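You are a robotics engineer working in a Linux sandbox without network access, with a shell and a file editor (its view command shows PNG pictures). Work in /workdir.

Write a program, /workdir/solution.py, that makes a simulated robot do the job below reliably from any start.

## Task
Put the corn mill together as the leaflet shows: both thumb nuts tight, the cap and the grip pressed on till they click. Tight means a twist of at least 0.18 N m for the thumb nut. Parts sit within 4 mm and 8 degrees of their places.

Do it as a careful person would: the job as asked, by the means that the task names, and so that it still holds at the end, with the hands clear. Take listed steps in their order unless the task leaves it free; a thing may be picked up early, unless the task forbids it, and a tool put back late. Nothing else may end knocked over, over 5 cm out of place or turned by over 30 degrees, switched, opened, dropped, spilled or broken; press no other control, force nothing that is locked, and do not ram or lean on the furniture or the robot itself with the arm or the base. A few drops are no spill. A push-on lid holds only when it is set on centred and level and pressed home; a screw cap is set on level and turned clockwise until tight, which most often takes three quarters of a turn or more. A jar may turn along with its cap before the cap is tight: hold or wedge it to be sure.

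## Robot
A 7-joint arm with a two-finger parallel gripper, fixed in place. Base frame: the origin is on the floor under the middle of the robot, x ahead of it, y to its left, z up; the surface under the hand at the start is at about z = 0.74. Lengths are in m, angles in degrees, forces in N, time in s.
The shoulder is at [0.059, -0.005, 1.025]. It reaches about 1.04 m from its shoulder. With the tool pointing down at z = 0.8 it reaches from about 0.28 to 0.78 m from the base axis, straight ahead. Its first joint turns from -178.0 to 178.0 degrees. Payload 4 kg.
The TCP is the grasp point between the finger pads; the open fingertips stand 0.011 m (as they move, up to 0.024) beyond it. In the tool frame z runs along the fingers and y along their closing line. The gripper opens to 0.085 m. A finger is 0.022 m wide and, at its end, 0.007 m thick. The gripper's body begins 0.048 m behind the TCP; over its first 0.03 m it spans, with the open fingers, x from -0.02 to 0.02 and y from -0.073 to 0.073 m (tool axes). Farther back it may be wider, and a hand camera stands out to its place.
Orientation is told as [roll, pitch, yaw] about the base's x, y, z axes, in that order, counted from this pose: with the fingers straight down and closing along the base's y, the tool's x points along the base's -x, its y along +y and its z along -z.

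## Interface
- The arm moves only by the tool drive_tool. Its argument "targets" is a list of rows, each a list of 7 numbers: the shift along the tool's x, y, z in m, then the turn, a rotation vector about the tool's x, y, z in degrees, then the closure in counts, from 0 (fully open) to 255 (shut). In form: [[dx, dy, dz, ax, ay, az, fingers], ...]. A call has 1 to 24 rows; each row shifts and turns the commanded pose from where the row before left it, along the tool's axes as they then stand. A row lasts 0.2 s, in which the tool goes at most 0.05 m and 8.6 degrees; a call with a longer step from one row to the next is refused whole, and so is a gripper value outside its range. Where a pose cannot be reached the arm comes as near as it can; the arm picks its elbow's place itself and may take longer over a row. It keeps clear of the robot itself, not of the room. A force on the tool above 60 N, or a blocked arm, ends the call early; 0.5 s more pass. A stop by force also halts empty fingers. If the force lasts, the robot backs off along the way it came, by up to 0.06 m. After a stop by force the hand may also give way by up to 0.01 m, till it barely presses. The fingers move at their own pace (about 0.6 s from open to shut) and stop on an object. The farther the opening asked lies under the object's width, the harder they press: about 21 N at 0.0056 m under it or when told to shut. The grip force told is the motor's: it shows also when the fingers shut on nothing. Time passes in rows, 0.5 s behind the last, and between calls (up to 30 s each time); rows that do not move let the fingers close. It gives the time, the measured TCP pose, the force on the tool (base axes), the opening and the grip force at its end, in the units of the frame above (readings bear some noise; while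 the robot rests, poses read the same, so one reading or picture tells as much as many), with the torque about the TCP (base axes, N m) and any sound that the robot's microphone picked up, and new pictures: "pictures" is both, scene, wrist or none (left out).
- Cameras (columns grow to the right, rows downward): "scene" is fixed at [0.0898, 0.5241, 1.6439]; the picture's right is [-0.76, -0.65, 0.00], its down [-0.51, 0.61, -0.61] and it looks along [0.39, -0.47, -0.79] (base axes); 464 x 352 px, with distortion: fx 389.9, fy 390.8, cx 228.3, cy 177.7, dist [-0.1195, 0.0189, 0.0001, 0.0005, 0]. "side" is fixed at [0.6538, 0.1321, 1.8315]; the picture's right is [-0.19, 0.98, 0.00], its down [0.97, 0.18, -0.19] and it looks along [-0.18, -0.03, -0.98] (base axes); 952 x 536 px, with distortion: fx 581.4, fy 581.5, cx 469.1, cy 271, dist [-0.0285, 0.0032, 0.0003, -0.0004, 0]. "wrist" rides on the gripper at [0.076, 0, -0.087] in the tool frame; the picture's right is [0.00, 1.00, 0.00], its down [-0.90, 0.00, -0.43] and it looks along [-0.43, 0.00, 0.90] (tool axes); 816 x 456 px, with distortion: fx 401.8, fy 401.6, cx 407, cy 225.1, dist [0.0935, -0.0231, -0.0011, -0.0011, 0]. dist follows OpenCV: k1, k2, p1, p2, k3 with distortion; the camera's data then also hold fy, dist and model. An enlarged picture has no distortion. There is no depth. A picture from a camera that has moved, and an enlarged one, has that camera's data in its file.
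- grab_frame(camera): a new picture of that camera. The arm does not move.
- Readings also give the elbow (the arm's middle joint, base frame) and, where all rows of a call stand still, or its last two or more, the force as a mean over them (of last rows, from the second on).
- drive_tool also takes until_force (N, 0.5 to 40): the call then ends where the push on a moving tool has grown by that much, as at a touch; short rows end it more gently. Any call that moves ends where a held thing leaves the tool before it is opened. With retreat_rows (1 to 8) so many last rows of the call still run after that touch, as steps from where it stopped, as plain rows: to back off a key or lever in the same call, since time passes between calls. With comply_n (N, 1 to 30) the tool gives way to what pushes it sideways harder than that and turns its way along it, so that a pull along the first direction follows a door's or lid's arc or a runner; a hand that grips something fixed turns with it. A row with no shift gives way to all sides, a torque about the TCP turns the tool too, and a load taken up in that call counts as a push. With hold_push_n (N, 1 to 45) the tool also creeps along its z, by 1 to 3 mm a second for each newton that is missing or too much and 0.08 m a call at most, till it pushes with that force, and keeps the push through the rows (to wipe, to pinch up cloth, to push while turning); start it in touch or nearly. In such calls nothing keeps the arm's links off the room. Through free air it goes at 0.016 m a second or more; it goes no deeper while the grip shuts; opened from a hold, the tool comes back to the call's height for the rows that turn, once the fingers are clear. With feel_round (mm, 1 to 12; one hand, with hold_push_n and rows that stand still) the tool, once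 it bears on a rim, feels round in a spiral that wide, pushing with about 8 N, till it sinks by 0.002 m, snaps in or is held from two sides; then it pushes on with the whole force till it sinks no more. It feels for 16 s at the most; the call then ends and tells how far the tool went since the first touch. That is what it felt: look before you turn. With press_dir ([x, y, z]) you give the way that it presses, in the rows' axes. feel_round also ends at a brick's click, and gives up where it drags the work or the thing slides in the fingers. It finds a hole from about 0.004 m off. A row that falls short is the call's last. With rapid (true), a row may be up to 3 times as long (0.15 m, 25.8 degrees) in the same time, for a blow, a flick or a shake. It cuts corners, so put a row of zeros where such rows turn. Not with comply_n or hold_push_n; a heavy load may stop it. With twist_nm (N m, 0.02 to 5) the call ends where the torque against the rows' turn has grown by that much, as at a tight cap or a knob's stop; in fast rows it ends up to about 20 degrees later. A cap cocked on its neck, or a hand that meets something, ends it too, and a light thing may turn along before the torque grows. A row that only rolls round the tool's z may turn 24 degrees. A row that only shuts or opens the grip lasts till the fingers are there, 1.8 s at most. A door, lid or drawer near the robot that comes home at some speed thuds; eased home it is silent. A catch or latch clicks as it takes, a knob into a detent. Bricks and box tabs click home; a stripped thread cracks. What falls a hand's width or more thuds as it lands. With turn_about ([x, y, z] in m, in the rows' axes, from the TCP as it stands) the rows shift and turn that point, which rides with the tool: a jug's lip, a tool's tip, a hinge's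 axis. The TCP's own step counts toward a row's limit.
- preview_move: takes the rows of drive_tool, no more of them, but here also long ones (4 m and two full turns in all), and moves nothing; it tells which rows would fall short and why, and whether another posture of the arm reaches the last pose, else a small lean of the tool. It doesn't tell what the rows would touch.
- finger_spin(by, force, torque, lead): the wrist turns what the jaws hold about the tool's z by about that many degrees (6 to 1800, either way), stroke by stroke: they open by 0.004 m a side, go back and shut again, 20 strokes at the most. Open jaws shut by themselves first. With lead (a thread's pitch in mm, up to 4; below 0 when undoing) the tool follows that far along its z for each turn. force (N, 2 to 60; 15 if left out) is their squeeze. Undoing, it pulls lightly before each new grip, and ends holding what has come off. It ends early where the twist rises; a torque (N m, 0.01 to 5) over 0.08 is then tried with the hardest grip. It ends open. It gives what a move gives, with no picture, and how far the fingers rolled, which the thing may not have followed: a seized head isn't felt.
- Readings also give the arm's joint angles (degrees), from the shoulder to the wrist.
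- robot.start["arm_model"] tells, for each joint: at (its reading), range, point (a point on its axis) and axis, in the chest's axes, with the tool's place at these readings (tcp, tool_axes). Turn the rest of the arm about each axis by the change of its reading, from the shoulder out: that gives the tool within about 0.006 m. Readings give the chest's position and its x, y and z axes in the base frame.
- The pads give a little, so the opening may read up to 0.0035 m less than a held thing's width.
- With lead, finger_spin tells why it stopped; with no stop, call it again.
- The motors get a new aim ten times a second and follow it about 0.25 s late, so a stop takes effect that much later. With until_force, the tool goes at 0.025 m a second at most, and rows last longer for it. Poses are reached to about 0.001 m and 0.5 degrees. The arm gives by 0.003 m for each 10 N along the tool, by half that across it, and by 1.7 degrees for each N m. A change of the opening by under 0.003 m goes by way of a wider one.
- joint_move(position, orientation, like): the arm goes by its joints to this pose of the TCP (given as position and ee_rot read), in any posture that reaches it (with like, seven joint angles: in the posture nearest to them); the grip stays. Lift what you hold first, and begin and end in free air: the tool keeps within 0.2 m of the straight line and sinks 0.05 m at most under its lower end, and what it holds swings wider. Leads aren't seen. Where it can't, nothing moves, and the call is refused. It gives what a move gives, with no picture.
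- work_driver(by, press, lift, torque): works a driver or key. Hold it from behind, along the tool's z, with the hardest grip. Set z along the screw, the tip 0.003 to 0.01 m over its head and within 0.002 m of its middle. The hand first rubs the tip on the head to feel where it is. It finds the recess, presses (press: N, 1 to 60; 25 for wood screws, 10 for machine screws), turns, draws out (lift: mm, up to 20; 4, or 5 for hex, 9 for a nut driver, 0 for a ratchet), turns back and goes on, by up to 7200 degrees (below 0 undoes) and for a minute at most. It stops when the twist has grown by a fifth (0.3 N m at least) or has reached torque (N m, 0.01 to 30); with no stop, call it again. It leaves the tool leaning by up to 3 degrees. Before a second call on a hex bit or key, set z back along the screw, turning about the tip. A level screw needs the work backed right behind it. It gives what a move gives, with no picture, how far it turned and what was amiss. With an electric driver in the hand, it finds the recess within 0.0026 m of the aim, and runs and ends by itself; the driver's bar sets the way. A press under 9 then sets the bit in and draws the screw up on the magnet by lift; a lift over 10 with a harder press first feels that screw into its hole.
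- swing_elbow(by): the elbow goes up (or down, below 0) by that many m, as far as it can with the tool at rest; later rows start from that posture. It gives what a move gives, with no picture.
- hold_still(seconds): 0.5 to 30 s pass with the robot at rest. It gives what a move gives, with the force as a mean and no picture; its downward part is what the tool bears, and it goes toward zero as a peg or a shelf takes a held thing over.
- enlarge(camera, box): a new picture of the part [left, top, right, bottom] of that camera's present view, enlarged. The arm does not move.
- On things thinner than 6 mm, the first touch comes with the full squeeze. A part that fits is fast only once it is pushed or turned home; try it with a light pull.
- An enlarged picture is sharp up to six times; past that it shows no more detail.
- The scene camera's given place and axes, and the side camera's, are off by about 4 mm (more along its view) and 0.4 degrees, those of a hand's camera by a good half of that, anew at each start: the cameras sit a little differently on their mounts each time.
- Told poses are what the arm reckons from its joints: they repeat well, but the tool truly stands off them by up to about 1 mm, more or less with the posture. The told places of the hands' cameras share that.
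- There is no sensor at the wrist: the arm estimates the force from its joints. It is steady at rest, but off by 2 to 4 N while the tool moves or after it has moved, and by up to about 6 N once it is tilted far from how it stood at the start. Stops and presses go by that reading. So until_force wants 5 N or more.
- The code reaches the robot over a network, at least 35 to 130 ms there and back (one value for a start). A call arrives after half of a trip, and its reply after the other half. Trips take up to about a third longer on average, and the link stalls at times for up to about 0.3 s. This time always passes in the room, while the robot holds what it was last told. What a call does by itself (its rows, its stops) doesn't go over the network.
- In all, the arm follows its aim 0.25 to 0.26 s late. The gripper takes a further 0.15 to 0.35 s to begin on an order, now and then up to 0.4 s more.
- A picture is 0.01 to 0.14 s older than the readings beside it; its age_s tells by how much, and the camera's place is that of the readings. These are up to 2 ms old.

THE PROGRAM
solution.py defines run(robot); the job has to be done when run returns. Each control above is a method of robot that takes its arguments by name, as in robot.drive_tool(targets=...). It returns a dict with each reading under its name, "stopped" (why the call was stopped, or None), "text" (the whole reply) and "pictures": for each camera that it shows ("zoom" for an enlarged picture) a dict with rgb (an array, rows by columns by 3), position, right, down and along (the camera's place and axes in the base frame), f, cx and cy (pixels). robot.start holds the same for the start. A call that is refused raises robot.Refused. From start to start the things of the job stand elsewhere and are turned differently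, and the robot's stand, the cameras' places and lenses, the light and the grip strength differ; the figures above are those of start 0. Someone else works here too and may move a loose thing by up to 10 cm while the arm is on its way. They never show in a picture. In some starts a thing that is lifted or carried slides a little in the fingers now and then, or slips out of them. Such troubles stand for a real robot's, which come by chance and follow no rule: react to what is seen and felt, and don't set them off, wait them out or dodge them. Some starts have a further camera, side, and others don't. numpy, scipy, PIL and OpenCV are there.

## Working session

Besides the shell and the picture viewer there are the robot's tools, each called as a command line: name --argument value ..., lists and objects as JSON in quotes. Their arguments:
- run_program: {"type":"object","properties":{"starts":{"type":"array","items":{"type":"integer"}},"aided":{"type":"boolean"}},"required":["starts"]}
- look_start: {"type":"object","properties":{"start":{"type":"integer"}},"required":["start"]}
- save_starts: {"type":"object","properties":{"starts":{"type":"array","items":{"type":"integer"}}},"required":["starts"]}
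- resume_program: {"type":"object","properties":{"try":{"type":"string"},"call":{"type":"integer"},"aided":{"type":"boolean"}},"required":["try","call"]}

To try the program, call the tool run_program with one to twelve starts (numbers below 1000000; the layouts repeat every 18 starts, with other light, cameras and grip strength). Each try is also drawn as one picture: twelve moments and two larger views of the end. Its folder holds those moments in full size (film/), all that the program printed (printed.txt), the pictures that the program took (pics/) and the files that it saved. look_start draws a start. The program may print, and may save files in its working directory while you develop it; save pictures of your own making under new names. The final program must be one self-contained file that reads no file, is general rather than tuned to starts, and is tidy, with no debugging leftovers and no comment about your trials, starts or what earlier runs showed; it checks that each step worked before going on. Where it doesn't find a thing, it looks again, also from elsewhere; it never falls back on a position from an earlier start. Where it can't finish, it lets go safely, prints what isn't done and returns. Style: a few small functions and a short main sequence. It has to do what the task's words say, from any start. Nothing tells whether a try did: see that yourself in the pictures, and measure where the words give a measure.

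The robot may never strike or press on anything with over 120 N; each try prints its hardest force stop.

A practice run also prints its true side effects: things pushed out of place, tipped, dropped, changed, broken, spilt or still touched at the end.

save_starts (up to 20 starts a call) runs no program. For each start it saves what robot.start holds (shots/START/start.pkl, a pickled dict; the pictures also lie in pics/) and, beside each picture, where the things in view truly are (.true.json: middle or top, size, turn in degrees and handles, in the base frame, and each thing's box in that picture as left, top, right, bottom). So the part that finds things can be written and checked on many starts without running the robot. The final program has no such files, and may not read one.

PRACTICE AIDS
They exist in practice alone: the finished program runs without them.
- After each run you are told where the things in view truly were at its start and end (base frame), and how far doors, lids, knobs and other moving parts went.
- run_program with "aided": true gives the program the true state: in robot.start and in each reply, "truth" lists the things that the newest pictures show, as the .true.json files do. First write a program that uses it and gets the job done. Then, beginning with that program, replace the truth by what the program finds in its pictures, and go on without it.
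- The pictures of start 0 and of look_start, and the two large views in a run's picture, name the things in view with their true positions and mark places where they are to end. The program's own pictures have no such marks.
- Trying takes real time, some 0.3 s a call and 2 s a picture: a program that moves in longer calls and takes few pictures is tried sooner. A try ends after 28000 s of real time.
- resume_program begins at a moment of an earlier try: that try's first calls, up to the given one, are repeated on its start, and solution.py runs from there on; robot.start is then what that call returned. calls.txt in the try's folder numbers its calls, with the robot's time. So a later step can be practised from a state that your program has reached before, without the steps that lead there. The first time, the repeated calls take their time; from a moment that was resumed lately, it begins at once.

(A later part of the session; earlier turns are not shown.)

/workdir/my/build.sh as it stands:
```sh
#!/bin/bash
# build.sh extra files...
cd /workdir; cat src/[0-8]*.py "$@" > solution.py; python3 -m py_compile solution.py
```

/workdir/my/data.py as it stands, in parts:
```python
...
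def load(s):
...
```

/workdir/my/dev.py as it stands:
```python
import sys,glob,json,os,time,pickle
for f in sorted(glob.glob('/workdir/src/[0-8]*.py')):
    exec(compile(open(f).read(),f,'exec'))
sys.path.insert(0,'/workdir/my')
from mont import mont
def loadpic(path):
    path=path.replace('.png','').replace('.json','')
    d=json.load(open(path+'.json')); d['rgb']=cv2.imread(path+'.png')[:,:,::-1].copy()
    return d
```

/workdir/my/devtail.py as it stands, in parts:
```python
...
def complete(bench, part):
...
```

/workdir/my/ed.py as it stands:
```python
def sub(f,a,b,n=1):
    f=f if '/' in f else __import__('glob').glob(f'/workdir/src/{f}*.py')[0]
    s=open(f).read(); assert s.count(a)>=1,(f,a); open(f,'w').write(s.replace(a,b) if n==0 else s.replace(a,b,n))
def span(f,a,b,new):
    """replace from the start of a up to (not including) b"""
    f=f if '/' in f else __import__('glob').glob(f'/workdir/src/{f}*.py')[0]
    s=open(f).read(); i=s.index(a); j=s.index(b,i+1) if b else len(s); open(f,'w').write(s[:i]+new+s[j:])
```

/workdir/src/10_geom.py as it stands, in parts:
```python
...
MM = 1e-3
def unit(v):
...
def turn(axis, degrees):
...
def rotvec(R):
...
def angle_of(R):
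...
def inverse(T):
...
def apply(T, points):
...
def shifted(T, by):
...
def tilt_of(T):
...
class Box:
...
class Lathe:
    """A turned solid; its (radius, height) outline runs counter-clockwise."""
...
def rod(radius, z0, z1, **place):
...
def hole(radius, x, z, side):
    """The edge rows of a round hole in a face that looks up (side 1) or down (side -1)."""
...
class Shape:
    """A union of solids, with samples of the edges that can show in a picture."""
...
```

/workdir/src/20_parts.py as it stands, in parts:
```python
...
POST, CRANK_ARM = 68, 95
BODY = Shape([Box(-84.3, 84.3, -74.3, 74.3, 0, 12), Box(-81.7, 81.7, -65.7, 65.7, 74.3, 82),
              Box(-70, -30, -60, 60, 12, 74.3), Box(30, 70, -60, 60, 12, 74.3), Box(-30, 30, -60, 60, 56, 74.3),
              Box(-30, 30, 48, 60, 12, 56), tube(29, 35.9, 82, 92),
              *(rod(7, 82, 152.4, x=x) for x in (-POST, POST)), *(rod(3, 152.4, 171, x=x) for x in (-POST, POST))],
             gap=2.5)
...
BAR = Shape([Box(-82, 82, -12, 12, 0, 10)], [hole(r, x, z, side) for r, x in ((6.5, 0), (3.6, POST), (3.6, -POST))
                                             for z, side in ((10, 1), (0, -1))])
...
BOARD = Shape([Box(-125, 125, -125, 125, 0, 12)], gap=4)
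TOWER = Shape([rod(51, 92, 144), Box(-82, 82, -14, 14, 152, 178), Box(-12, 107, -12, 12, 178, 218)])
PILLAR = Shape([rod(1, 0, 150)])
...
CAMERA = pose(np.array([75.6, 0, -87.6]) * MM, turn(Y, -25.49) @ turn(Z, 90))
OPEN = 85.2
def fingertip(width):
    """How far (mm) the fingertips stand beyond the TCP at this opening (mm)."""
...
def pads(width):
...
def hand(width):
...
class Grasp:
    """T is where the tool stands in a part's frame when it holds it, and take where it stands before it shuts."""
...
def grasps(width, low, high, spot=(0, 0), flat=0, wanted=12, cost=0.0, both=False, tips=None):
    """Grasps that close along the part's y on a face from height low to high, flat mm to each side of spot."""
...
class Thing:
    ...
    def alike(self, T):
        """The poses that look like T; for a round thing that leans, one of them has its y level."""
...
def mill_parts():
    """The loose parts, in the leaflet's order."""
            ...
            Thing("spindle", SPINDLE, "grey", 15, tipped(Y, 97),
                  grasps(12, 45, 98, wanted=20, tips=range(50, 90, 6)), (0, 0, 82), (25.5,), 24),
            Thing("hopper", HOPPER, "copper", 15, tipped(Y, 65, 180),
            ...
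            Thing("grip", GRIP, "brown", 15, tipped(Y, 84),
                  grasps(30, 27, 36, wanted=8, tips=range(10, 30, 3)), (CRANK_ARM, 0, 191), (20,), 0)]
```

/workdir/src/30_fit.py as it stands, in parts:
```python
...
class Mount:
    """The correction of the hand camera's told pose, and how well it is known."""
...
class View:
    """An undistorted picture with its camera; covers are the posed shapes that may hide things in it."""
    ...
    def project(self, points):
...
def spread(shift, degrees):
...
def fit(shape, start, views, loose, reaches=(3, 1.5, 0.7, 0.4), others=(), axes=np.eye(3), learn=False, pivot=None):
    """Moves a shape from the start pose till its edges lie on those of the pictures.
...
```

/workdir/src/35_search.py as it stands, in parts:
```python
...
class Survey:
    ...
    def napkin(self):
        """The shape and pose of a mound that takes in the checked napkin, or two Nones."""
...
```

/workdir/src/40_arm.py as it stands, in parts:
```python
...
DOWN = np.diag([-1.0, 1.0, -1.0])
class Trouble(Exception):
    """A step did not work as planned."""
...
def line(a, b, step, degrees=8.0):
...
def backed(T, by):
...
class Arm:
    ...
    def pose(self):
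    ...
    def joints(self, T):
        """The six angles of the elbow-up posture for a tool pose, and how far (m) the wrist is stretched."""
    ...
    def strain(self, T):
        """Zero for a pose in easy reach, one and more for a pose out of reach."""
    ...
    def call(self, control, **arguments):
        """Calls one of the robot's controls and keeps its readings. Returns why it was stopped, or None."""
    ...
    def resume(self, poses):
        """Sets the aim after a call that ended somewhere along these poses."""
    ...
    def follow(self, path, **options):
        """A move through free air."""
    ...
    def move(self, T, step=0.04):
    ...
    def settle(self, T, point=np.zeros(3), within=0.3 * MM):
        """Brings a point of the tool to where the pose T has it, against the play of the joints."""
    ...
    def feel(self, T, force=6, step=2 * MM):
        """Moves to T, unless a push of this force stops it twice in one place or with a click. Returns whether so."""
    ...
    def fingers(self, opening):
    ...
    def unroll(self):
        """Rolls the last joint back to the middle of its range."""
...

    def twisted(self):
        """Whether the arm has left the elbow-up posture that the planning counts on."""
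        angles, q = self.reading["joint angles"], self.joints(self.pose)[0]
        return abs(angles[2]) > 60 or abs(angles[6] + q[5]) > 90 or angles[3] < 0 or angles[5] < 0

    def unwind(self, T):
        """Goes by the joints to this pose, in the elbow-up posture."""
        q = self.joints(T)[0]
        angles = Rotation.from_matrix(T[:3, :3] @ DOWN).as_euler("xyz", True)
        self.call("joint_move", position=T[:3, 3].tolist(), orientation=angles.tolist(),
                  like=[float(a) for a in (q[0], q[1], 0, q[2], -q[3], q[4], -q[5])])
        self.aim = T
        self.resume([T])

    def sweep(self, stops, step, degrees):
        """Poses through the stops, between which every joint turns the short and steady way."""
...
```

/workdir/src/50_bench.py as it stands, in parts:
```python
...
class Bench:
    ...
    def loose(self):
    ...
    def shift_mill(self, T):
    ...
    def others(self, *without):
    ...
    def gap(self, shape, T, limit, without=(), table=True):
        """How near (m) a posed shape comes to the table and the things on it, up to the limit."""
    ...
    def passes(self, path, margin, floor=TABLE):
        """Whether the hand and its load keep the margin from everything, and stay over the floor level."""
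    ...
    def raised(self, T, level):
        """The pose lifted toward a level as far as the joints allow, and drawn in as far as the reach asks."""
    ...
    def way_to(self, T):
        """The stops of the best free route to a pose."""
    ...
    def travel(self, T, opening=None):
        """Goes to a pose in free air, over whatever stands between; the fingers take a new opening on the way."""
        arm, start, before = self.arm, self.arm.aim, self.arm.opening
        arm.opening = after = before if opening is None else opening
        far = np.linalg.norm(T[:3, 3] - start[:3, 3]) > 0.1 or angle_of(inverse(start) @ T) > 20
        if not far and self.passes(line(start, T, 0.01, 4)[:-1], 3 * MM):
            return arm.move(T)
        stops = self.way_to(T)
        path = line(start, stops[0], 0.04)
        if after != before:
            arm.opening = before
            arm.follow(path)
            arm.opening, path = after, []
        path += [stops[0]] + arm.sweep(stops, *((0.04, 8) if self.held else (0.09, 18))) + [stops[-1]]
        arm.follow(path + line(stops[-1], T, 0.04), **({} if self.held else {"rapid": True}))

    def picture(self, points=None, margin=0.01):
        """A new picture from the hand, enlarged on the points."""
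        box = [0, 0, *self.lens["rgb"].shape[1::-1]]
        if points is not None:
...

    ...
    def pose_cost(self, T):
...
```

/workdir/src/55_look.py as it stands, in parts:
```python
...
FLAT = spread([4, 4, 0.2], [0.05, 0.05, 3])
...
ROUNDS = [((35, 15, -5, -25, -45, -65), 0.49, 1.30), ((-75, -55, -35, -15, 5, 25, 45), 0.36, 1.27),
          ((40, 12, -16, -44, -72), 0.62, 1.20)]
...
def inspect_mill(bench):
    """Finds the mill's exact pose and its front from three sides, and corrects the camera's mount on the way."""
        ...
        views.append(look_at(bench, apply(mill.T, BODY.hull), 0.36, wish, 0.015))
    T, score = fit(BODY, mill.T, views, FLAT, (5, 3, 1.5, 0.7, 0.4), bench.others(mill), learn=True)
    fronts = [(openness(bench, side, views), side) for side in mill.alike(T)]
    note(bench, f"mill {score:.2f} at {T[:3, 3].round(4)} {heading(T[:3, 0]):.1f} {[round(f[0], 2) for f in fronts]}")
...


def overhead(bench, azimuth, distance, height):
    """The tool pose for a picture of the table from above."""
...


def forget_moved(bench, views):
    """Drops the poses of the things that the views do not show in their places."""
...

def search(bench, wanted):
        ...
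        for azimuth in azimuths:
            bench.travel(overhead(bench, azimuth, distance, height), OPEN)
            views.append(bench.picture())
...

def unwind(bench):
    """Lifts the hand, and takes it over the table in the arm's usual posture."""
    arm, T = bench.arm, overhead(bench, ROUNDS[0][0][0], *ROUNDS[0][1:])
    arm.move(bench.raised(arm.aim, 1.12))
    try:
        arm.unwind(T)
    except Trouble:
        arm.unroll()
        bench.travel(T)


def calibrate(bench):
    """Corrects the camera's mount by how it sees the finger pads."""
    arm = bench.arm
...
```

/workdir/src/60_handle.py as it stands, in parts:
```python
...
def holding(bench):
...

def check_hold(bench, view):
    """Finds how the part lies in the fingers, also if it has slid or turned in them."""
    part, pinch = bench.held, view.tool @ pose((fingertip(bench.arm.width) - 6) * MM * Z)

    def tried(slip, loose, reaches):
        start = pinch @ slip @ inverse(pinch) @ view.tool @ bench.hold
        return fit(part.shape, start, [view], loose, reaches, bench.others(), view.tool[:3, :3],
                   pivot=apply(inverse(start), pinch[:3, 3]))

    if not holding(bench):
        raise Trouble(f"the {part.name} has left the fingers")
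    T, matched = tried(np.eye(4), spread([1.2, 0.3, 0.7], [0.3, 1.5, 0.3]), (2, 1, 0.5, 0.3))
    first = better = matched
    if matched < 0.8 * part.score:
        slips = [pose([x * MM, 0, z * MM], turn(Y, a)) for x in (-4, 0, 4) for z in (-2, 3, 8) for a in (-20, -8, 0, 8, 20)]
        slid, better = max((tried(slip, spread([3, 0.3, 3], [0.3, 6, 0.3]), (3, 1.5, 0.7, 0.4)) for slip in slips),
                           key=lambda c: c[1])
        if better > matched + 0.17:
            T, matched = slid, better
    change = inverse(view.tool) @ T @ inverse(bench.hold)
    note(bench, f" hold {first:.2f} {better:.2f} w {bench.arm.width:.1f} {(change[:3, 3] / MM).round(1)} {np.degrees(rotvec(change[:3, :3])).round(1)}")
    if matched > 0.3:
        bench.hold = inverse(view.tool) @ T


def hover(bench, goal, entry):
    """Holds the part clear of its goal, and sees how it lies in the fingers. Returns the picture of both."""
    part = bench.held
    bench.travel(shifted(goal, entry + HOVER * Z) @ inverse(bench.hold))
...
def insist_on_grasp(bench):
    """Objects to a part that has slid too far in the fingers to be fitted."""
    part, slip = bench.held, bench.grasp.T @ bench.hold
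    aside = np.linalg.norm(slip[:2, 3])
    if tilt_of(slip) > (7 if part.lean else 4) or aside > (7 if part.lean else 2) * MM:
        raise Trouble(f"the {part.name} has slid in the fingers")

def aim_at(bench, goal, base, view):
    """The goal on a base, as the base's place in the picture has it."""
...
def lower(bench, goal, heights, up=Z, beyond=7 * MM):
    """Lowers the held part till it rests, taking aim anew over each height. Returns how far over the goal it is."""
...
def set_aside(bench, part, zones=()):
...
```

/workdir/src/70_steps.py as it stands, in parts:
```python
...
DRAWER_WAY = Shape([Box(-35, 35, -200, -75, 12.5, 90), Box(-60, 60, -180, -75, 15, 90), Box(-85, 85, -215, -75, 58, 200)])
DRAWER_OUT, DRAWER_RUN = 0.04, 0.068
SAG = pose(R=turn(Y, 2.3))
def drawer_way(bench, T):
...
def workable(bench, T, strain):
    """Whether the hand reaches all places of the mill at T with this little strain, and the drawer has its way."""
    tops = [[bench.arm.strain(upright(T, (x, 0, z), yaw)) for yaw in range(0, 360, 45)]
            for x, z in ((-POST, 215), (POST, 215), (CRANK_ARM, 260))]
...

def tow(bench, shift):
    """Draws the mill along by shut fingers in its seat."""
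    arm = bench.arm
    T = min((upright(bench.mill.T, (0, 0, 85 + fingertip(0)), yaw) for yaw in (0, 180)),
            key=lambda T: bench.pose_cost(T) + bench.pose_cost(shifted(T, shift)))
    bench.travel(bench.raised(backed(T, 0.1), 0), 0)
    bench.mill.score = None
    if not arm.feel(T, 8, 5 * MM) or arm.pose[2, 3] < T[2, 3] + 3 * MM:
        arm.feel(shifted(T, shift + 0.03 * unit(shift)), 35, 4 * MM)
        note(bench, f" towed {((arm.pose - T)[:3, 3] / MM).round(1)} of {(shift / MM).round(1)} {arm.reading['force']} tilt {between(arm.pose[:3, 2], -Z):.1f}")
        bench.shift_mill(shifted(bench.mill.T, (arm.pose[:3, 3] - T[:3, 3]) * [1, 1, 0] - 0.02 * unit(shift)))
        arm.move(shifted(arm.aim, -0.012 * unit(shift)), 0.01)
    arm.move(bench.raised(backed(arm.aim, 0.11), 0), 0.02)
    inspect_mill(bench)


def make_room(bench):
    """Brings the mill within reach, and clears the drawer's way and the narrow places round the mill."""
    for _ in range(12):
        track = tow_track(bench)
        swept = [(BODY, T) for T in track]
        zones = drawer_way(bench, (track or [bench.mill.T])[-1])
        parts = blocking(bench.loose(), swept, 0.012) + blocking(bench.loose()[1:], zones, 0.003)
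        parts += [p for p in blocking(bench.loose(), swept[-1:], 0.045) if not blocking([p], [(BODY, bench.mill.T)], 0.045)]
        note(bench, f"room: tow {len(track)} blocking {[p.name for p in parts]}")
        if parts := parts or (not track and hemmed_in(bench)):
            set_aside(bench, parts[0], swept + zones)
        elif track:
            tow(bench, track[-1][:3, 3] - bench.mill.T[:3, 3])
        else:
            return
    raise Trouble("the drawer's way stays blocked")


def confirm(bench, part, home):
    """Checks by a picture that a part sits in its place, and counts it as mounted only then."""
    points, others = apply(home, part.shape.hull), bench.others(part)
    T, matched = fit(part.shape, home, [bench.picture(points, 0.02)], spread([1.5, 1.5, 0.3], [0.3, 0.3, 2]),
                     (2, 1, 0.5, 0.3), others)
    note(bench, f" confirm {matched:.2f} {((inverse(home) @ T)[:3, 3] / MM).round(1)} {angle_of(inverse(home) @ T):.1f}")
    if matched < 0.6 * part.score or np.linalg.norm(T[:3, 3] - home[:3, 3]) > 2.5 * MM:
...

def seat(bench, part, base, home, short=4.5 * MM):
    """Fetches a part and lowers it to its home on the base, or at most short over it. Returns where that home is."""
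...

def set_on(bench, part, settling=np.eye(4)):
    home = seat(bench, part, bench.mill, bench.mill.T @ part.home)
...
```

View /workdir/my/m.png

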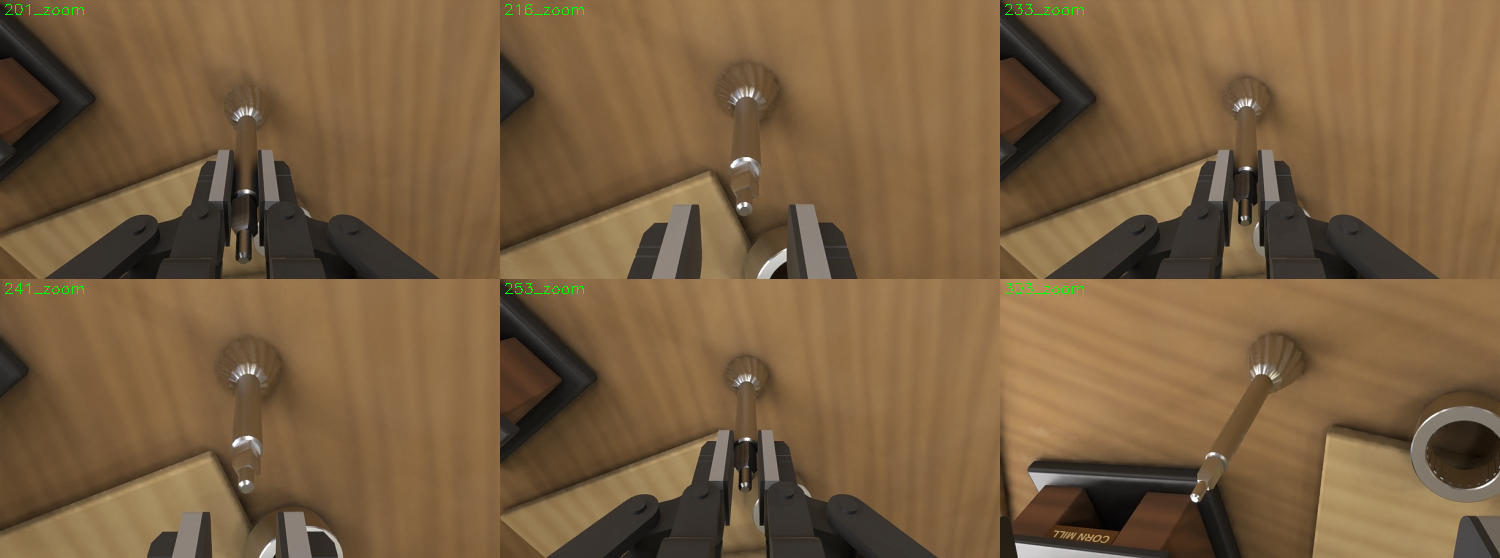

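```bash
cd /workdir && cp -r src my/src_015 && cat > /tmp/e1.py <<'EOF'
import sys; sys.path.insert(0,'/workdir/my')
from ed import *
# posture
span('40','    def twisted(self):','    def unwind(self','''    def twisted(self):
        """Whether the arm has left the elbow-up posture that the planning counts on."""
        angles, q = self.reading["joint angles"], self.joints(self.pose)[0]
        return abs(angles[2]) > 60 or abs(angles[6] + q[5]) > 90 or angles[3] < 0 or angles[5] < 0

    def lift_elbow(self):
        """Swings the elbow back up if it has drifted to a side."""
        for _ in range(3):
            if 28 < abs(self.reading["joint angles"][2]) < 120 and self.reading["joint angles"][3] > 20:
                self.call("swing_elbow", by=0.3)

''')
span('50','        arm, start, before = self.arm, self.arm.aim','    def picture(','''        arm, start, before = self.arm, self.arm.aim, self.arm.opening
        arm.opening = after = before if opening is None else opening
        far = np.linalg.norm(T[:3, 3] - start[:3, 3]) > 0.1 or angle_of(inverse(start) @ T) > 20
        if not far and self.passes(line(start, T, 0.01, 4)[:-1], 3 * MM):
            return arm.move(T)
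        stops = self.way_to(T)
        arm.lift_elbow()
        path = line(start, stops[0], 0.04)
        if after != before:
            arm.opening = before
            arm.follow(path)
            arm.opening, path = after, []
        path += [stops[0]] + arm.sweep(stops, *((0.04, 8) if self.held else (0.09, 18))) + [stops[-1]]
        arm.follow(path + line(stops[-1], T, 0.04), **({} if self.held else {"rapid": True}))
        arm.lift_elbow()

''')
span('55','def overhead(','def forget_moved','''def go_overhead(bench, azimuth, distance, height):
    """Lifts the hand and takes it over the table for a picture, open and in the arm's usual posture."""
    arm, R = bench.arm, turn(Z, azimuth) @ turn(Y, -7) @ turn(Z, 90) @ DOWN
    T = pose(arm.shoulder * [1, 1, 0] + turn(Z, azimuth) @ [distance, 0, height], R) @ inverse(CAMERA)
    if arm.aim[2, 3] < 1.1:
        arm.move(bench.raised(arm.aim, 1.12))
    if arm.opening < OPEN:
        arm.fingers(OPEN)
    try:
        arm.unwind(T)
    except Trouble:
        arm.unroll()
        bench.travel(T)


''')
sub('55','bench.travel(overhead(bench, azimuth, distance, height), OPEN)','go_overhead(bench, azimuth, distance, height)')
span('55','def unwind(bench)',None,'''def unwind(bench):
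    go_overhead(bench, ROUNDS[0][0][0], *ROUNDS[0][1:])


def calibrate(bench):
    """Corrects the camera's mount by how it sees the finger pads."""
    unwind(bench)
    view = bench.picture()
    view.covers = []
    fit(pads(bench.arm.width), view.tool, [view], spread(0.01, 0.01), (4, 3, 2, 1, 0.5, 0.4), learn=True)


''')
# mill: only learn from a good fit
span('55','    T, score = fit(BODY, mill.T, views, FLAT, (5, 3','    fronts = ','''    for yaw in (0, 7, -7, 14, -14):
        T, score = fit(BODY, mill.T @ pose(R=turn(Z, yaw)), views, FLAT, (5, 3, 1.5, 0.7), bench.others(mill))
        if score > 0.45:
            break
    if score > 0.3:
        T, score = fit(BODY, T, views, FLAT, (3, 1.5, 0.7, 0.4), bench.others(mill), learn=True)
''')
# tow
span('70','def tow(bench, shift)','def confirm(','''def tow(bench, shift):
    """Takes the mill by its seat and draws it along; the fingers close along the way as nearly as the posts allow."""
    arm, mill = bench.arm, bench.mill
    tools = [T for yaw in range(0, 360, 10) for T in [upright(mill.T, (0, 0, 83.5 + fingertip(72)), yaw)]
             if all(bench.gap(hand(85), backed(T, up), 4 * MM) >= 4 * MM for up in (0, 0.03))]
    if not tools:
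        raise Trouble("the hand finds no room at the mill's seat")
    T = min(tools, key=lambda T: bench.pose_cost(T) + bench.pose_cost(shifted(T, shift)) + 4 * abs(T[:3, 0] @ unit(shift)))
    bench.travel(bench.raised(backed(T, 0.1), 0), OPEN)
    mill.score = None
    if not arm.feel(T, 8, 5 * MM):
        arm.fingers(0)
        if 68 < arm.width < 75:
            arm.feel(shifted(T, shift + 3 * MM * unit(shift)), 35, 4 * MM)
            note(bench, f" towed {((arm.pose - T)[:3, 3] / MM).round(1)} of {(shift / MM).round(1)} {arm.reading['force']} w {arm.width:.1f}")
            bench.shift_mill(shifted(mill.T, (arm.pose[:3, 3] - T[:3, 3]) * [1, 1, 0]))
        arm.fingers(OPEN)
    arm.move(bench.raised(backed(arm.aim, 0.11), 0), 0.02)
    inspect_mill(bench)


def make_room(bench):
    """Brings the mill within reach, and clears the drawer's way and the narrow places round the mill."""
    for _ in range(12):
        track = tow_track(bench)
        swept, yard = [(BODY, T) for T in track], [(YARD, T) for T in track[-1:]]
        way = drawer_way(bench, (track or [bench.mill.T])[-1])
        parts = blocking(bench.loose(), swept, 0.012) + blocking(bench.loose()[1:], way, 0.003)
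        parts += [p for p in blocking(bench.loose(), yard, MM) if not blocking([p], [(YARD, bench.mill.T)], MM)]
        note(bench, f"room: tow {len(track)} blocking {[p.name for p in parts]}")
        if parts := parts or (not track and hemmed_in(bench)):
            set_aside(bench, parts[0], swept + yard + way)
        elif track:
            tow(bench, track[-1][:3, 3] - bench.mill.T[:3, 3])
        else:
            return
    raise Trouble("the drawer's way stays blocked")


''')
sub('70','DRAWER_OUT, DRAWER_RUN','YARD = Shape([Box(-125, 125, -115, 115, 0, 170)])\nDRAWER_OUT, DRAWER_RUN')
span('70','    tops = [[bench.arm.strain','    front = ','''    tops = [[bench.arm.strain(upright(frame, (x, 0, z), yaw)) for yaw in range(0, 360, 45)]
            for frame, x, z in ((T, -POST, 215), (T, POST, 215), (T @ bench.parts[7].home @ SAG, CRANK_ARM, 90))]
''')
# grip may lean; slip tolerance by size
sub('20','(CRANK_ARM, 0, 191), (20,), 0)]','(CRANK_ARM, 0, 191), (20,), 24)]')
sub('20','grasps(12, 45, 98, wanted=20, tips=range(50, 90, 6))','grasps(12, 45, 98, wanted=28, tips=range(50, 90, 6))')
span('60','    aside = np.linalg.norm(slip','        raise Trouble(f"the {part.name} has slid','''    degrees, aside = (7, 7 * MM) if part.shape.radius > 0.035 else (4, 2 * MM)
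    if tilt_of(slip) > degrees or np.linalg.norm(slip[:2, 3]) > aside:
''')
EOF
python3 /tmp/e1.py; python3 - <<'EOF'
exec(open('/workdir/my/dev.py').read())
for p in mill_parts(): print(p.name, round(p.shape.radius,4), len(p.grasps), [(round(g.cost,2), g.lean, (g.T[:3,3]/MM).round(0).tolist()) for g in p.grasps[:2]])
EOF
```

```text
drawer 0.0697 2874 [(np.float64(0.22), 0, [-0.0, -30.0, 37.0]), (np.float64(0.22), 0, [-0.0, -30.0, 37.0])]
ring 0.0416 613 [(np.float64(0.14), 0, [0.0, 0.0, 31.0]), (np.float64(0.16), 0, [0.0, 0.0, 29.0])]
spindle 0.0675 335 [(0.3, 0, [0.0, 0.0, 92.0]), (0.36, 12, [5.0, 0.0, 92.0])]
hopper 0.0759 574 [(np.float64(0.12), 0, [0.0, 48.0, 64.0]), (np.float64(0.12), 0, [0.0, 48.0, 64.0])]
bar 0.083 4530 [(np.float64(0.08), 0, [0.0, 0.0, 26.0]), (np.float64(0.08), 0, [0.0, 0.0, 26.0])]
nut 0.0207 232 [(np.float64(0.12), 0, [0.0, 0.0, 26.0]), (np.float64(0.18), 12, [5.0, 0.0, 26.0])]
nut 0.0207 232 [(np.float64(0.12), 0, [0.0, 0.0, 26.0]), (np.float64(0.18), 12, [5.0, 0.0, 26.0])]
crank 0.0623 2200 [(np.float64(0.12), 0, [0.0, 0.0, 26.0]), (np.float64(0.12), 0, [0.0, 0.0, 26.0])]
cap 0.018 350 [(np.float64(0.11), 0, [0.0, 0.0, 26.0]), (np.float64(0.13), 0, [0.0, 0.0, 24.0])]
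grip 0.0298 279 [(0.11, 0, [0.0, 0.0, 48.0]), (0.14, 0, [0.0, 0.0, 45.0])]
```

```bash
cd /workdir && cat > /tmp/e2.py <<'EOF'
import sys; sys.path.insert(0,'/workdir/my')
from ed import *
sub('20','TOWER = Shape','PIN = Shape([rod(2.5, 115, 125.6)], gap=0.5)\nTOWER = Shape')
span('70','def seat(bench','def set_on(','''def thread_bar(bench, goal, dodge):
    """Lowers the held bar over the spindle's pin, centres its hole on that, and takes it past the shoulder."""
    arm, spindle = bench.arm, bench.parts[2]
    if lower(bench, goal, [0.0555], beyond=-0.035) < 0.038:
        view = bench.picture(apply(spindle.T, PIN.hull), 0.012)
        loose, bar = spread([1.5, 1.5, 0.05], 0.05), view.tool @ bench.hold
        T, matched = fit(PIN, spindle.T, [view], loose, (2, 1, 0.5, 0.25), [(BAR, bar)])
        seen, m2 = fit(BAR, bar, [view], loose, (1, 0.5, 0.25), [(PIN, T)])
        offset = (T - seen)[:3, 3] * [1, 1, 0] * (matched > 0.3)
        note(bench, f" pin {matched:.2f} {m2:.2f} {(offset / MM).round(2)} bar {((seen - bar)[:3, 3] / MM).round(2)} pin {((T - spindle.T)[:3, 3] / MM).round(2)}")
        centred = shifted(arm.pose, offset + dodge)
        arm.settle(centred, within=0.15 * MM)
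        note(bench, f" centred {((arm.pose - centred)[:3, 3] / MM).round(2)}")
        arm.feel(shifted(arm.aim, -0.011 * Z))
    return (arm.pose @ bench.hold - goal)[2, 3]


def seat(bench, part, base, home, short=4.5 * MM):
    """Fetches a part and lowers it to its home on the base, or at most short over it. Returns where that home is."""
    arm, up = bench.arm, home[:3, 2]
    goal = fetch(bench, part, part.alike(home), part.entry[0] * up)
    for dodge in (0 * X, 0 * X, *(turn(Z, a) @ X * 0.7 * MM for a in (0, 180, 90, 270))):
        view = hover(bench, goal, part.entry[0] * up)
        insist_on_grasp(bench)
        aim = aim_at(bench, goal, base, view)
        if part.name != "bar":
            height = lower(bench, shifted(aim, dodge), part.entry, up, 7 * MM if base is bench.mill else 2 * MM)
        elif (height := thread_bar(bench, aim, dodge)) < 0.027:
            height = lower(bench, shifted(aim, dodge), part.entry[1:])
        if -4.5 * MM < height < short or arm.clicked:
            return aim
        arm.move(shifted(arm.aim, (part.entry[0] + 0.012 - height) * up), 0.01)
    bench.mill.score = None
    raise Trouble(f"the {part.name} does not go down into its place")


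''')
EOF
python3 /tmp/e2.py
cat > my/resume.py <<'EOF'


def restore(robot, folder, index):
    s = pickle.load(open(f"/workdir/runs/{folder}/state{index}.pkl", "rb"))
    lens = {**s["lens"], "rgb": np.zeros(s["lens"]["rgb"], np.uint8)}
    robot.start = {**s["start"], **robot.start, "pictures": {"wrist": lens}}
    robot.start["arm_model"], robot.start["chest position"] = s["start"]["arm_model"], s["start"]["chest position"]
    b = Bench(robot)
    for t, (T, score, mounted) in zip([b.mill, *b.parts, *b.scenery], s["things"]):
        t.T, t.score, t.mounted = T, score, mounted
    b.mount.T, b.mount.stiff = s["mount"]
    if s["napkin"] is not None:
        b.napkin.shape = Shape([Lathe(s["napkin"])])
    b.footing, b.arm.aim, b.arm.opening = s["footing"], s["aim"], s["opening"]
    return b
EOF
cat > my/callof.py <<'EOF'
# callof.py RUN index -> the call number to resume from
import sys,pickle
t=pickle.load(open(f'/workdir/runs/{sys.argv[1]}/state{sys.argv[2]}.pkl','rb'))['t']
print(t,[l.strip() for l in open(f'/workdir/runs/{sys.argv[1]}/calls.txt') if abs(float(l.split()[1])-t)<0.45])
EOF
cat > /tmp/t.py <<'EOF'

def run(robot):
    b = restore(robot, "015_start63", 4)
    complete(b, b.parts[4])
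    print(open("log.txt").read())
EOF
my/build.sh my/devtail.py my/resume.py /tmp/t.py; python3 my/callof.py 015_start63 4
```

```text
395.2 ['264 395.2 s drive_tool', '265 395.2 s enlarge']
```

resume_program --try "015_start63" --call 264

```text
start 63: the program ran to its end; ended at 442 s after 38 calls; force stops 0; side effects: none; picture: runs/017_start63/film.png
truly, at the start (base frame, m): mill body middle [0.61, -0.019, 0.825], turned -90.0 degrees; meal drawer middle [0.687, 0.22, 0.772], turned -138.0 degrees; burr ring middle [0.445, 0.07, 0.753], turned 104.0 degrees; burr spindle middle [0.407, 0.15, 0.75], turned -73.0 degrees; copper hopper middle [0.653, 0.425, 0.778], turned 122.0 degrees; bridge bar middle [0.677, -0.242, 0.757], turned 102.0 degrees; mill crank middle [0.601, -0.197, 0.767], turned -113.0 degrees; thumb nut middle [0.466, -0.179, 0.747], turned 50.0 degrees; thumb nut middle [0.601, -0.373, 0.759], turned -9.0 degrees; spindle cap middle [0.744, -0.108, 0.749], turned -67.0 degrees; crank grip middle [0.464, -0.279, 0.761], turned -52.0 degrees; hopper board middle [0.595, 0.288, 0.746], turned -73.0 degrees
truly, at the end (base frame, m): mill body middle [0.61, -0.019, 0.825], turned -90.0 degrees; meal drawer middle [0.585, -0.018, 0.774], turned -90.0 degrees; burr ring middle [0.611, -0.018, 0.835], turned 156.0 degrees; burr spindle middle [0.61, -0.018, 0.885], turned -7.0 degrees; copper hopper middle [0.61, -0.019, 0.858], turned -147.0 degrees; bridge bar middle [0.61, -0.019, 0.897], turned 90.0 degrees; mill crank middle [0.601, -0.197, 0.767], turned -113.0 degrees; thumb nut middle [0.466, -0.179, 0.747], turned 50.0 degrees; thumb nut middle [0.601, -0.373, 0.759], turned -9.0 degrees; spindle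 cap middle [0.744, -0.108, 0.749], turned -67.0 degrees; crank grip middle [0.464, -0.279, 0.761], turned -52.0 degrees; mill leaflet middle [0.89, 0.013, 0.873], turned -88.0 degrees; crank board middle [0.615, -0.26, 0.746], turned -90.0 degrees; hopper board middle [0.595, 0.288, 0.746], turned -73.0 degrees
[395] == bar cpu 1 q [-35.5, 33.7, -26.4, 86.9, -7.7, 49.1, 63.6]
[403] pick bar cost 0.6 lean 0 seen 0.96/0.88 [ 0.4 -0.2  0.4]
[417]  hold 0.91 0.91 w 24.1 [-0.4 -0.  -0.9] [-0.   0.1 -0. ]
[417]  base 0.62 [-0.8 -1.1 -0.1]
[426]  down [-0.3 -0.3 34.7]
[426]  pin 0.79 0.91 [ 0.37  3.49 -0.  ] bar [-0.13 -0.07 -0.  ] pin [0.05 0.31 0.  ]
[430]  centred [ 0.43 -0.49 -0.1 ]
[438]  down [0.7 0.1 0.8]
[442]  confirm 0.86 [-0.   0.4  0.3] 0.3
```

```bash
cd /workdir && python3 - <<'EOF'
exec(open('/workdir/my/dev.py').read())
s=pickle.load(open('runs/015_start63/state4.pkl','rb'))
M,S=s['things'][0][0],s['things'][3][0]
print(((S-M)[:3,3]/MM).round(2), tilt_of(S), ((apply(S,PIN.middle)-M[:3,3])/MM).round(2))
EOF
grep -n "== spindle" -A12 runs/015_start63/log.txt | cut -c1-110; python3 my/zt.py 2 700 017_start63:417,426
```

```text
[-0.75  1.82 82.06] 0.17319781927005984 [ -0.42   1.67 202.35]
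29:[227] == spindle cpu 47 q [-11.5, 40.0, -17.4, 73.9, 11.9, 67.9, 83.3]
30-[248] pick spindle cost 4.7 lean -90 seen 0.52/0.65 [-0.2  1.3 -0.1]
31-[261]  hold 0.65 0.65 w 11.5 [ 0.4 -0.   0. ] [-0.  -0.4  0.1]
32-[269]  down [ 0.7 -0.1  0.9]
33-[273]  put 0.60 [5.  2.3 0. ]
34-[280] inspect spindle: spindle 0.64 at [0.404 0.315 0.759] tilt 96
35-[288] pick spindle cost 6.5 lean -45 seen 0.53/0.64 [-0.5  0.8 -0.1]
36-[305]  hold 0.76 0.76 w 11.9 [-0.4 -0.1  0.4] [-0.2 -1.1  0.2]
37-[313]  down [-0.3  0.1  1.4]
38-[316]  put 0.58 [-1.2  0.5  0. ]
39-[319] pick spindle cost 0.2 lean 0 seen 0.66/0.64 [ 0.5 -0.4 -0. ]
40-[336]  hold 0.73 0.73 w 11.9 [-0.6 -0.  -0.1] [-0.1 -0.   0. ]
41-[336]  base 0.71 [-0.4  0.9  0.1]
['316_zoom.png', '325_zoom.png']
```

View /workdir/my/m.png

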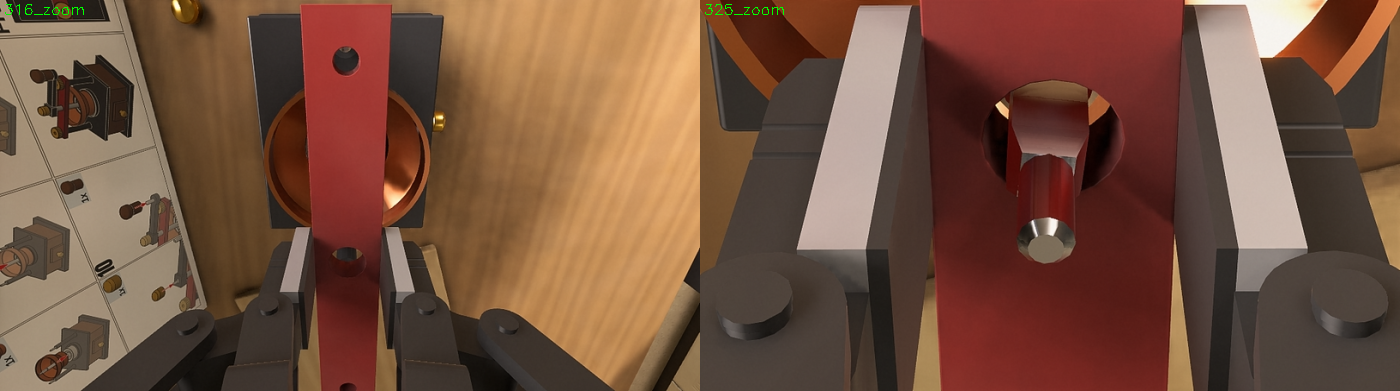

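```bash
cd /workdir && cat > /tmp/o.py <<'EOF'
exec(open('/workdir/my/dev.py').read())
s=pickle.load(open('runs/015_start63/state4.pkl','rb'))
M,S=s['things'][0][0],s['things'][3][0]
pic=loadpic('runs/017_start63/pics/325_zoom'); m=Mount(); m.T=s['mount'][0]
v=View(pic,m); print(v.T[:3,3]-M[:3,3], v.T[:3,2], pic['f'])
img=cv2.resize(pic['rgb'][:,:,::-1],None,fx=2,fy=2,interpolation=cv2.INTER_CUBIC)
def circ(c,r,z,col):
    a=np.radians(np.arange(0,360,10)); p=np.c_[c[0]+r*MM*np.cos(a),c[1]+r*MM*np.sin(a),np.full(36,M[2,3]+z*MM)]
    for x,y in v.project(p)[0]: cv2.circle(img,(int(2*x+.5),int(2*y+.5)),2,col,-1)
c=M[:2,3]+np.array([-1.1-.13,-1.4-.07])*MM
circ(c,6.5,197.1,(0,255,0))
p=apply(S,PIN.middle)[:2]+np.array([.05,.31])*MM
circ(p,2.5,207.6,(255,255,0)); circ(p,2.5,197,(255,0,255))
cv2.imwrite('my/m.png',img[100:720,520:1120])
EOF
python3 /tmp/o.py
```

```text
[-0.00187841 -0.07805185  0.30091144] [-0.00176978  0.42872967 -0.90343109] 1549.0
```

View /workdir/my/m.png

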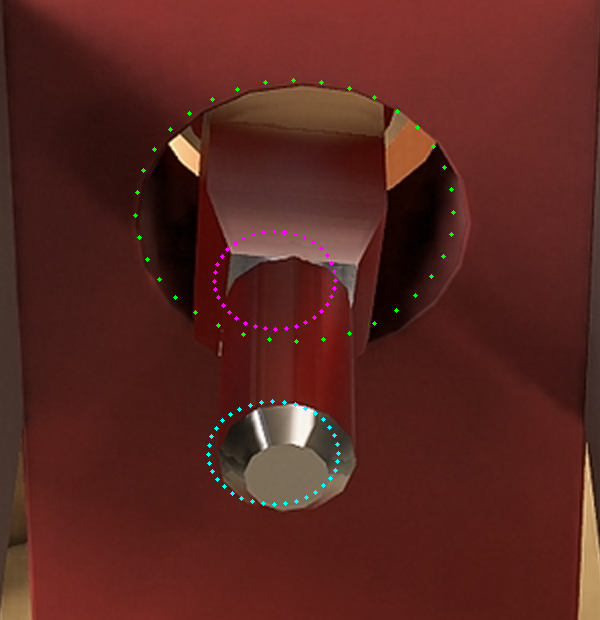

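```bash
cd /workdir && cat > /tmp/t.py <<'EOF'

def thread_bar(bench, goal, dodge):
    arm, spindle = bench.arm, bench.parts[2]
    def measure(tag):
        view = bench.picture(apply(spindle.T, PIN.hull), 0.012)
        loose, bar = spread([2.5, 2.5, 0.05], 0.05), view.tool @ bench.hold
        T, matched = fit(PIN, spindle.T, [view], loose, (3, 2, 1, 0.5, 0.25), [(BAR, bar)])
        seen, m2 = fit(BAR, bar, [view], loose, (1, 0.5, 0.25), [(PIN, T)])
        print(tag, 'bar', ((seen - bench.mill.T)[:3, 3] / MM).round(2), 'pin', ((apply(T, PIN.middle) - bench.mill.T[:3, 3]) / MM).round(2)[:2],
              'off', ((apply(T, PIN.middle) - seen[:3, 3]) / MM).round(2)[:2], round(matched, 2), round(m2, 2), arm.reading['force'])
    lower(bench, goal, [0.0555], beyond=-0.035)
    base = arm.pose
    for d in (0, 2, 4, 6, 3, 0, -2, -4, 0, 2):
        arm.settle(shifted(base, d * MM * Y)); measure(d)
    arm.feel(shifted(arm.aim, -0.0105 * Z)); base = shifted(arm.pose, -2 * MM * Y)
    for d in (2, 4, 2, 0, -2, 0):
        arm.settle(shifted(base, d * MM * Y)); measure(d)
    raise SystemExit


def run(robot):
    b = restore(robot, "015_start63", 4)
    try:
        complete(b, b.parts[4])
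    except SystemExit:
        pass
EOF
my/build.sh my/devtail.py my/resume.py /tmp/t.py
```

```text
(no output)
```

resume_program --try "015_start63" --call 264

```text
start 63: the program ran to its end; ended at 476 s after 101 calls; force stops 0; side effects: mill bridge is still touched; picture: runs/018_start63/film.png
truly, at the start (base frame, m): mill body middle [0.61, -0.019, 0.825], turned -90.0 degrees; meal drawer middle [0.687, 0.22, 0.772], turned -138.0 degrees; burr ring middle [0.445, 0.07, 0.753], turned 104.0 degrees; burr spindle middle [0.407, 0.15, 0.75], turned -73.0 degrees; copper hopper middle [0.653, 0.425, 0.778], turned 122.0 degrees; bridge bar middle [0.677, -0.242, 0.757], turned 102.0 degrees; mill crank middle [0.601, -0.197, 0.767], turned -113.0 degrees; thumb nut middle [0.466, -0.179, 0.747], turned 50.0 degrees; thumb nut middle [0.601, -0.373, 0.759], turned -9.0 degrees; spindle cap middle [0.744, -0.108, 0.749], turned -67.0 degrees; crank grip middle [0.464, -0.279, 0.761], turned -52.0 degrees; hopper board middle [0.595, 0.288, 0.746], turned -73.0 degrees
truly, at the end (base frame, m): mill body middle [0.61, -0.019, 0.825], turned -90.0 degrees; meal drawer middle [0.585, -0.018, 0.774], turned -90.0 degrees; burr ring middle [0.611, -0.018, 0.835], turned 156.0 degrees; burr spindle middle [0.61, -0.018, 0.885], turned -7.0 degrees; copper hopper middle [0.61, -0.019, 0.858], turned -147.0 degrees; bridge bar middle [0.61, -0.019, 0.921], turned 90.0 degrees; mill crank middle [0.601, -0.197, 0.767], turned -113.0 degrees; thumb nut middle [0.466, -0.179, 0.747], turned 50.0 degrees; thumb nut middle [0.601, -0.373, 0.759], turned -9.0 degrees; spindle cap middle [0.744, -0.108, 0.749], turned -67.0 degrees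; crank grip middle [0.464, -0.279, 0.761], turned -52.0 degrees; mill leaflet middle [0.89, 0.013, 0.873], turned -88.0 degrees; crank board middle [0.615, -0.26, 0.746], turned -90.0 degrees; hopper board middle [0.595, 0.288, 0.746], turned -73.0 degrees
0 bar [ -0.45  -0.75 187.59] pin [-0.59  2.4 ] off [-0.14  3.15] 0.79 0.94 [0.6, 1.2, -2.3]
2 bar [ -0.54   0.55 186.99] pin [-0.64  2.26] off [-0.09  1.71] 0.76 0.93 [-1.3, -0.1, -2.3]
4 bar [ -0.55   3.52 187.49] pin [-0.55  2.36] off [ 0.   -1.16] 0.76 0.95 [-2.0, -0.1, -3.0]
6 bar [ -0.54   5.18 187.49] pin [-0.36  3.45] off [ 0.18 -1.73] 0.77 0.95 [-0.4, -1.0, -4.0]
3 bar [ -0.56   2.47 187.49] pin [-0.51  2.36] off [ 0.05 -0.11] 0.79 0.94 [-1.6, 1.5, -2.0]
0 bar [-8.3000e-01 -1.0000e-01  1.8699e+02] pin [-0.48  2.38] off [0.35 2.49] 0.78 0.92 [0.1, -1.0, -1.3]
-2 bar [ -0.43  -2.83 187.59] pin [-0.73  0.23] off [-0.3   3.06] 0.8 0.91 [-1.2, -0.2, -3.1]
-4 bar [ -0.94  -4.7  187.49] pin [-0.69 -1.63] off [0.25 3.07] 0.77 0.92 [-0.5, 0.1, -3.4]
0 bar [ -0.65  -1.4  186.89] pin [-0.57  1.79] off [0.08 3.19] 0.77 0.94 [0.2, -0.6, -2.9]
2 bar [ -0.44   1.62 187.19] pin [-0.58  2.07] off [-0.14  0.44] 0.79 0.92 [-0.8, -1.4, -2.9]
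2 bar [-1.4000e-01  1.3700e+00  1.7699e+02] pin [-0.52  2.6 ] off [-0.38  1.24] 0.76 0.89 [-1.2, -0.6, -3.8]
4 bar [  0.55   3.06 176.49] pin [-0.12  3.59] off [-0.67  0.53] 0.74 0.87 [-1.5, -0.7, -3.2]
2 bar [ -0.52   2.11 177.69] pin [-0.65  2.42] off [-0.13  0.3 ] 0.76 0.91 [0.1, 0.5, -2.4]
0 bar [  0.67  -0.99 177.39] pin [-0.04  0.1 ] off [-0.71  1.09] 0.74 0.89 [-1.7, 2.2, -3.1]
-2 bar [ 6.0000e-02 -2.1000e+00  1.7719e+02] pin [-0.28 -0.83] off [-0.35  1.27] 0.62 0.89 [-0.1, 0.5, -3.5]
0 bar [ -0.23  -0.77 177.19] pin [-0.39  0.34] off [-0.16  1.11] 0.78 0.91 [-0.9, -0.1, -2.0]
```

```bash
cd /workdir
cat > /tmp/e3.py <<'EOF'
import sys; sys.path.insert(0,'/workdir/my')
from ed import *
sub('20','PIN = Shape([rod(2.5, 115, 125.6)], gap=0.5)','PIN = Shape([rod(2.5, 117, 126.4)], gap=0.5)')
span('70','def thread_bar(','def seat(','''def thread_bar(bench, goal, dodge):
    """Lowers the held bar over the spindle's square, centres its hole on the pin, and takes it past the shoulder."""
    arm, spindle = bench.arm, bench.parts[2]
    if lower(bench, goal, [0.0555], beyond=-0.035) < 0.038:
        view = bench.picture(apply(spindle.T, PIN.hull), 0.012)
        loose, bar = spread([2, 2, 0.05], 0.05), view.tool @ bench.hold
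        pin, matched = fit(PIN, spindle.T, [view], loose, (3, 2, 1, 0.5, 0.25), [(BAR, bar)])
        bar, _ = fit(BAR, bar, [view], loose, (1, 0.5, 0.25), [(PIN, pin)])
        offset = (apply(pin, PIN.middle) - bar[:3, 3]) * [1, 1, 0] * (matched > 0.35)
        centred = shifted(arm.pose, offset + 0.6 * dodge)
        arm.settle(centred, bench.hold[:3, 3], 0.25 * MM)
        note(bench, f" pin {matched:.2f} {(offset / MM).round(2)} left {((arm.pose - centred)[:3, 3] / MM).round(2)}")
        arm.feel(shifted(arm.aim, -0.011 * Z))
    return (arm.pose @ bench.hold - goal)[2, 3]


''')
span('60','def check_hold(','def hover(','''def check_hold(bench, view):
    """Finds how the part lies in the fingers, also if it has slid or turned in them."""
    part, pinch = bench.held, view.tool @ pose((fingertip(bench.arm.width) - 6) * MM * Z)
    expected, others = view.tool @ bench.hold, bench.others()

    def tried(start, loose, reaches):
        return fit(part.shape, start, [view], loose, reaches, others, view.tool[:3, :3],
                   pivot=apply(inverse(start), pinch[:3, 3]))

    if not holding(bench):
        raise Trouble(f"the {part.name} has left the fingers")
    T, matched = tried(expected, spread([1.2, 0.3, 0.7], [0.3, 1.5, 0.3]), (2, 1, 0.5, 0.3))
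    first = better = matched
    if matched < 0.8 * part.score:
        loose = spread([3, 0.3, 3], [2, 6, 1])
        starts = [pinch @ pose(np.array([x, 0, z]) * MM, turn(Y, a)) @ inverse(pinch) @ expected
                  for x in (-6, 0, 6) for z in (-2, 4, 10, 16, 22) for a in (-20, -8, 0, 8, 20)]
        rough = sorted((tried(start, loose, (3, 1.5)) for start in starts), key=lambda c: -c[1])
        slid, better = max((tried(start, loose, (1.5, 0.7, 0.4)) for start, _ in rough[:8]), key=lambda c: c[1])
        if better > 1.25 * matched + 0.04:
            T, matched = slid, better
    change = inverse(view.tool) @ T @ inverse(bench.hold)
    note(bench, f" hold {first:.2f} {better:.2f} w {bench.arm.width:.1f} {(change[:3, 3] / MM).round(1)} {np.degrees(rotvec(change[:3, :3])).round(1)}")
    if matched > 0.3:
        bench.hold = inverse(view.tool) @ T


''')
EOF
python3 /tmp/e3.py
cat > /tmp/o.py <<'EOF'
exec(open('/workdir/my/dev.py').read())
import types
def note(b,t): print(t)
def bench_of(run,idx):
    s=pickle.load(open(f'runs/{run}/state{idx}.pkl','rb'))
    robot=types.SimpleNamespace(start={**s['start'],'pictures':{'wrist':{**s['lens'],'rgb':np.zeros(s['lens']['rgb'],np.uint8)}}})
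    b=Bench(robot)
    for t,(T,sc,m) in zip([b.mill,*b.parts,*b.scenery],s['things']): t.T,t.score,t.mounted=T,sc,m
    b.mount.T,b.mount.stiff=s['mount']
    if s['napkin'] is not None: b.napkin.shape=Shape([Lathe(s['napkin'])])
    b.footing=s['footing']
    return b
def view_of(b,run,n,w):
    v=View(loadpic(f'runs/{run}/pics/{n}_zoom'),b.mount); v.tool=v.told@inverse(CAMERA); v.covers=[(hand(round(w)),v.tool)]
    b.arm.reading={**b.arm.reading,'width':w*MM,'grip_force':25}
    return v
if __name__=='__main__':
  for run,idx,pi,w,tip,ns,sc in (('015_start69',0,2,11.9,80,('201','233','253'),.5),('015_start57',9,9,29.3,27,('721','757','760','812'),.76)):
    b=bench_of(run,idx); p=b.parts[pi]; p.score=sc
    for n in ns:
        g=Grasp(pose([0,0,(tip+fingertip(p.grasps[0].width))*MM],DOWN),p.grasps[0].width,0,0)
        b.held,b.grasp,b.hold=p,g,inverse(g.T); t=time.process_time()
        check_hold(b,view_of(b,run,n,w)); print('   ',n,round(time.process_time()-t,1))
EOF
cp /tmp/o.py my/offl.py; python3 my/offl.py
```

```text
 hold 0.41 0.41 w 11.9 [ 0.2 -0.  -0. ] [ 0.  -1.3 -0. ]
    201 0.1
 hold 0.36 0.51 w 11.9 [-2.5 -0.1 12.8] [0.4 2.2 0.1]
    233 3.3
 hold 0.38 0.56 w 11.9 [ 0.2 -0.1 16.5] [ 0.3  0.8 -0. ]
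    253 3.0
 hold 0.79 0.79 w 29.3 [-0.6  0.  -1.5] [-0.  0.  0.]
    721 0.1
 hold 0.40 0.65 w 29.3 [ 7.2 -0.2 -0.2] [ -0.4 -25.5   0. ]
    757 2.0
 hold 0.30 0.79 w 29.3 [ 0.   2.8 -4. ] [ 7.8 -0.6  0.2]
    760 1.8
 hold 0.34 0.60 w 29.3 [-10.7   0.2  -0.8] [1.4 2.5 0.4]
    812 1.8
```

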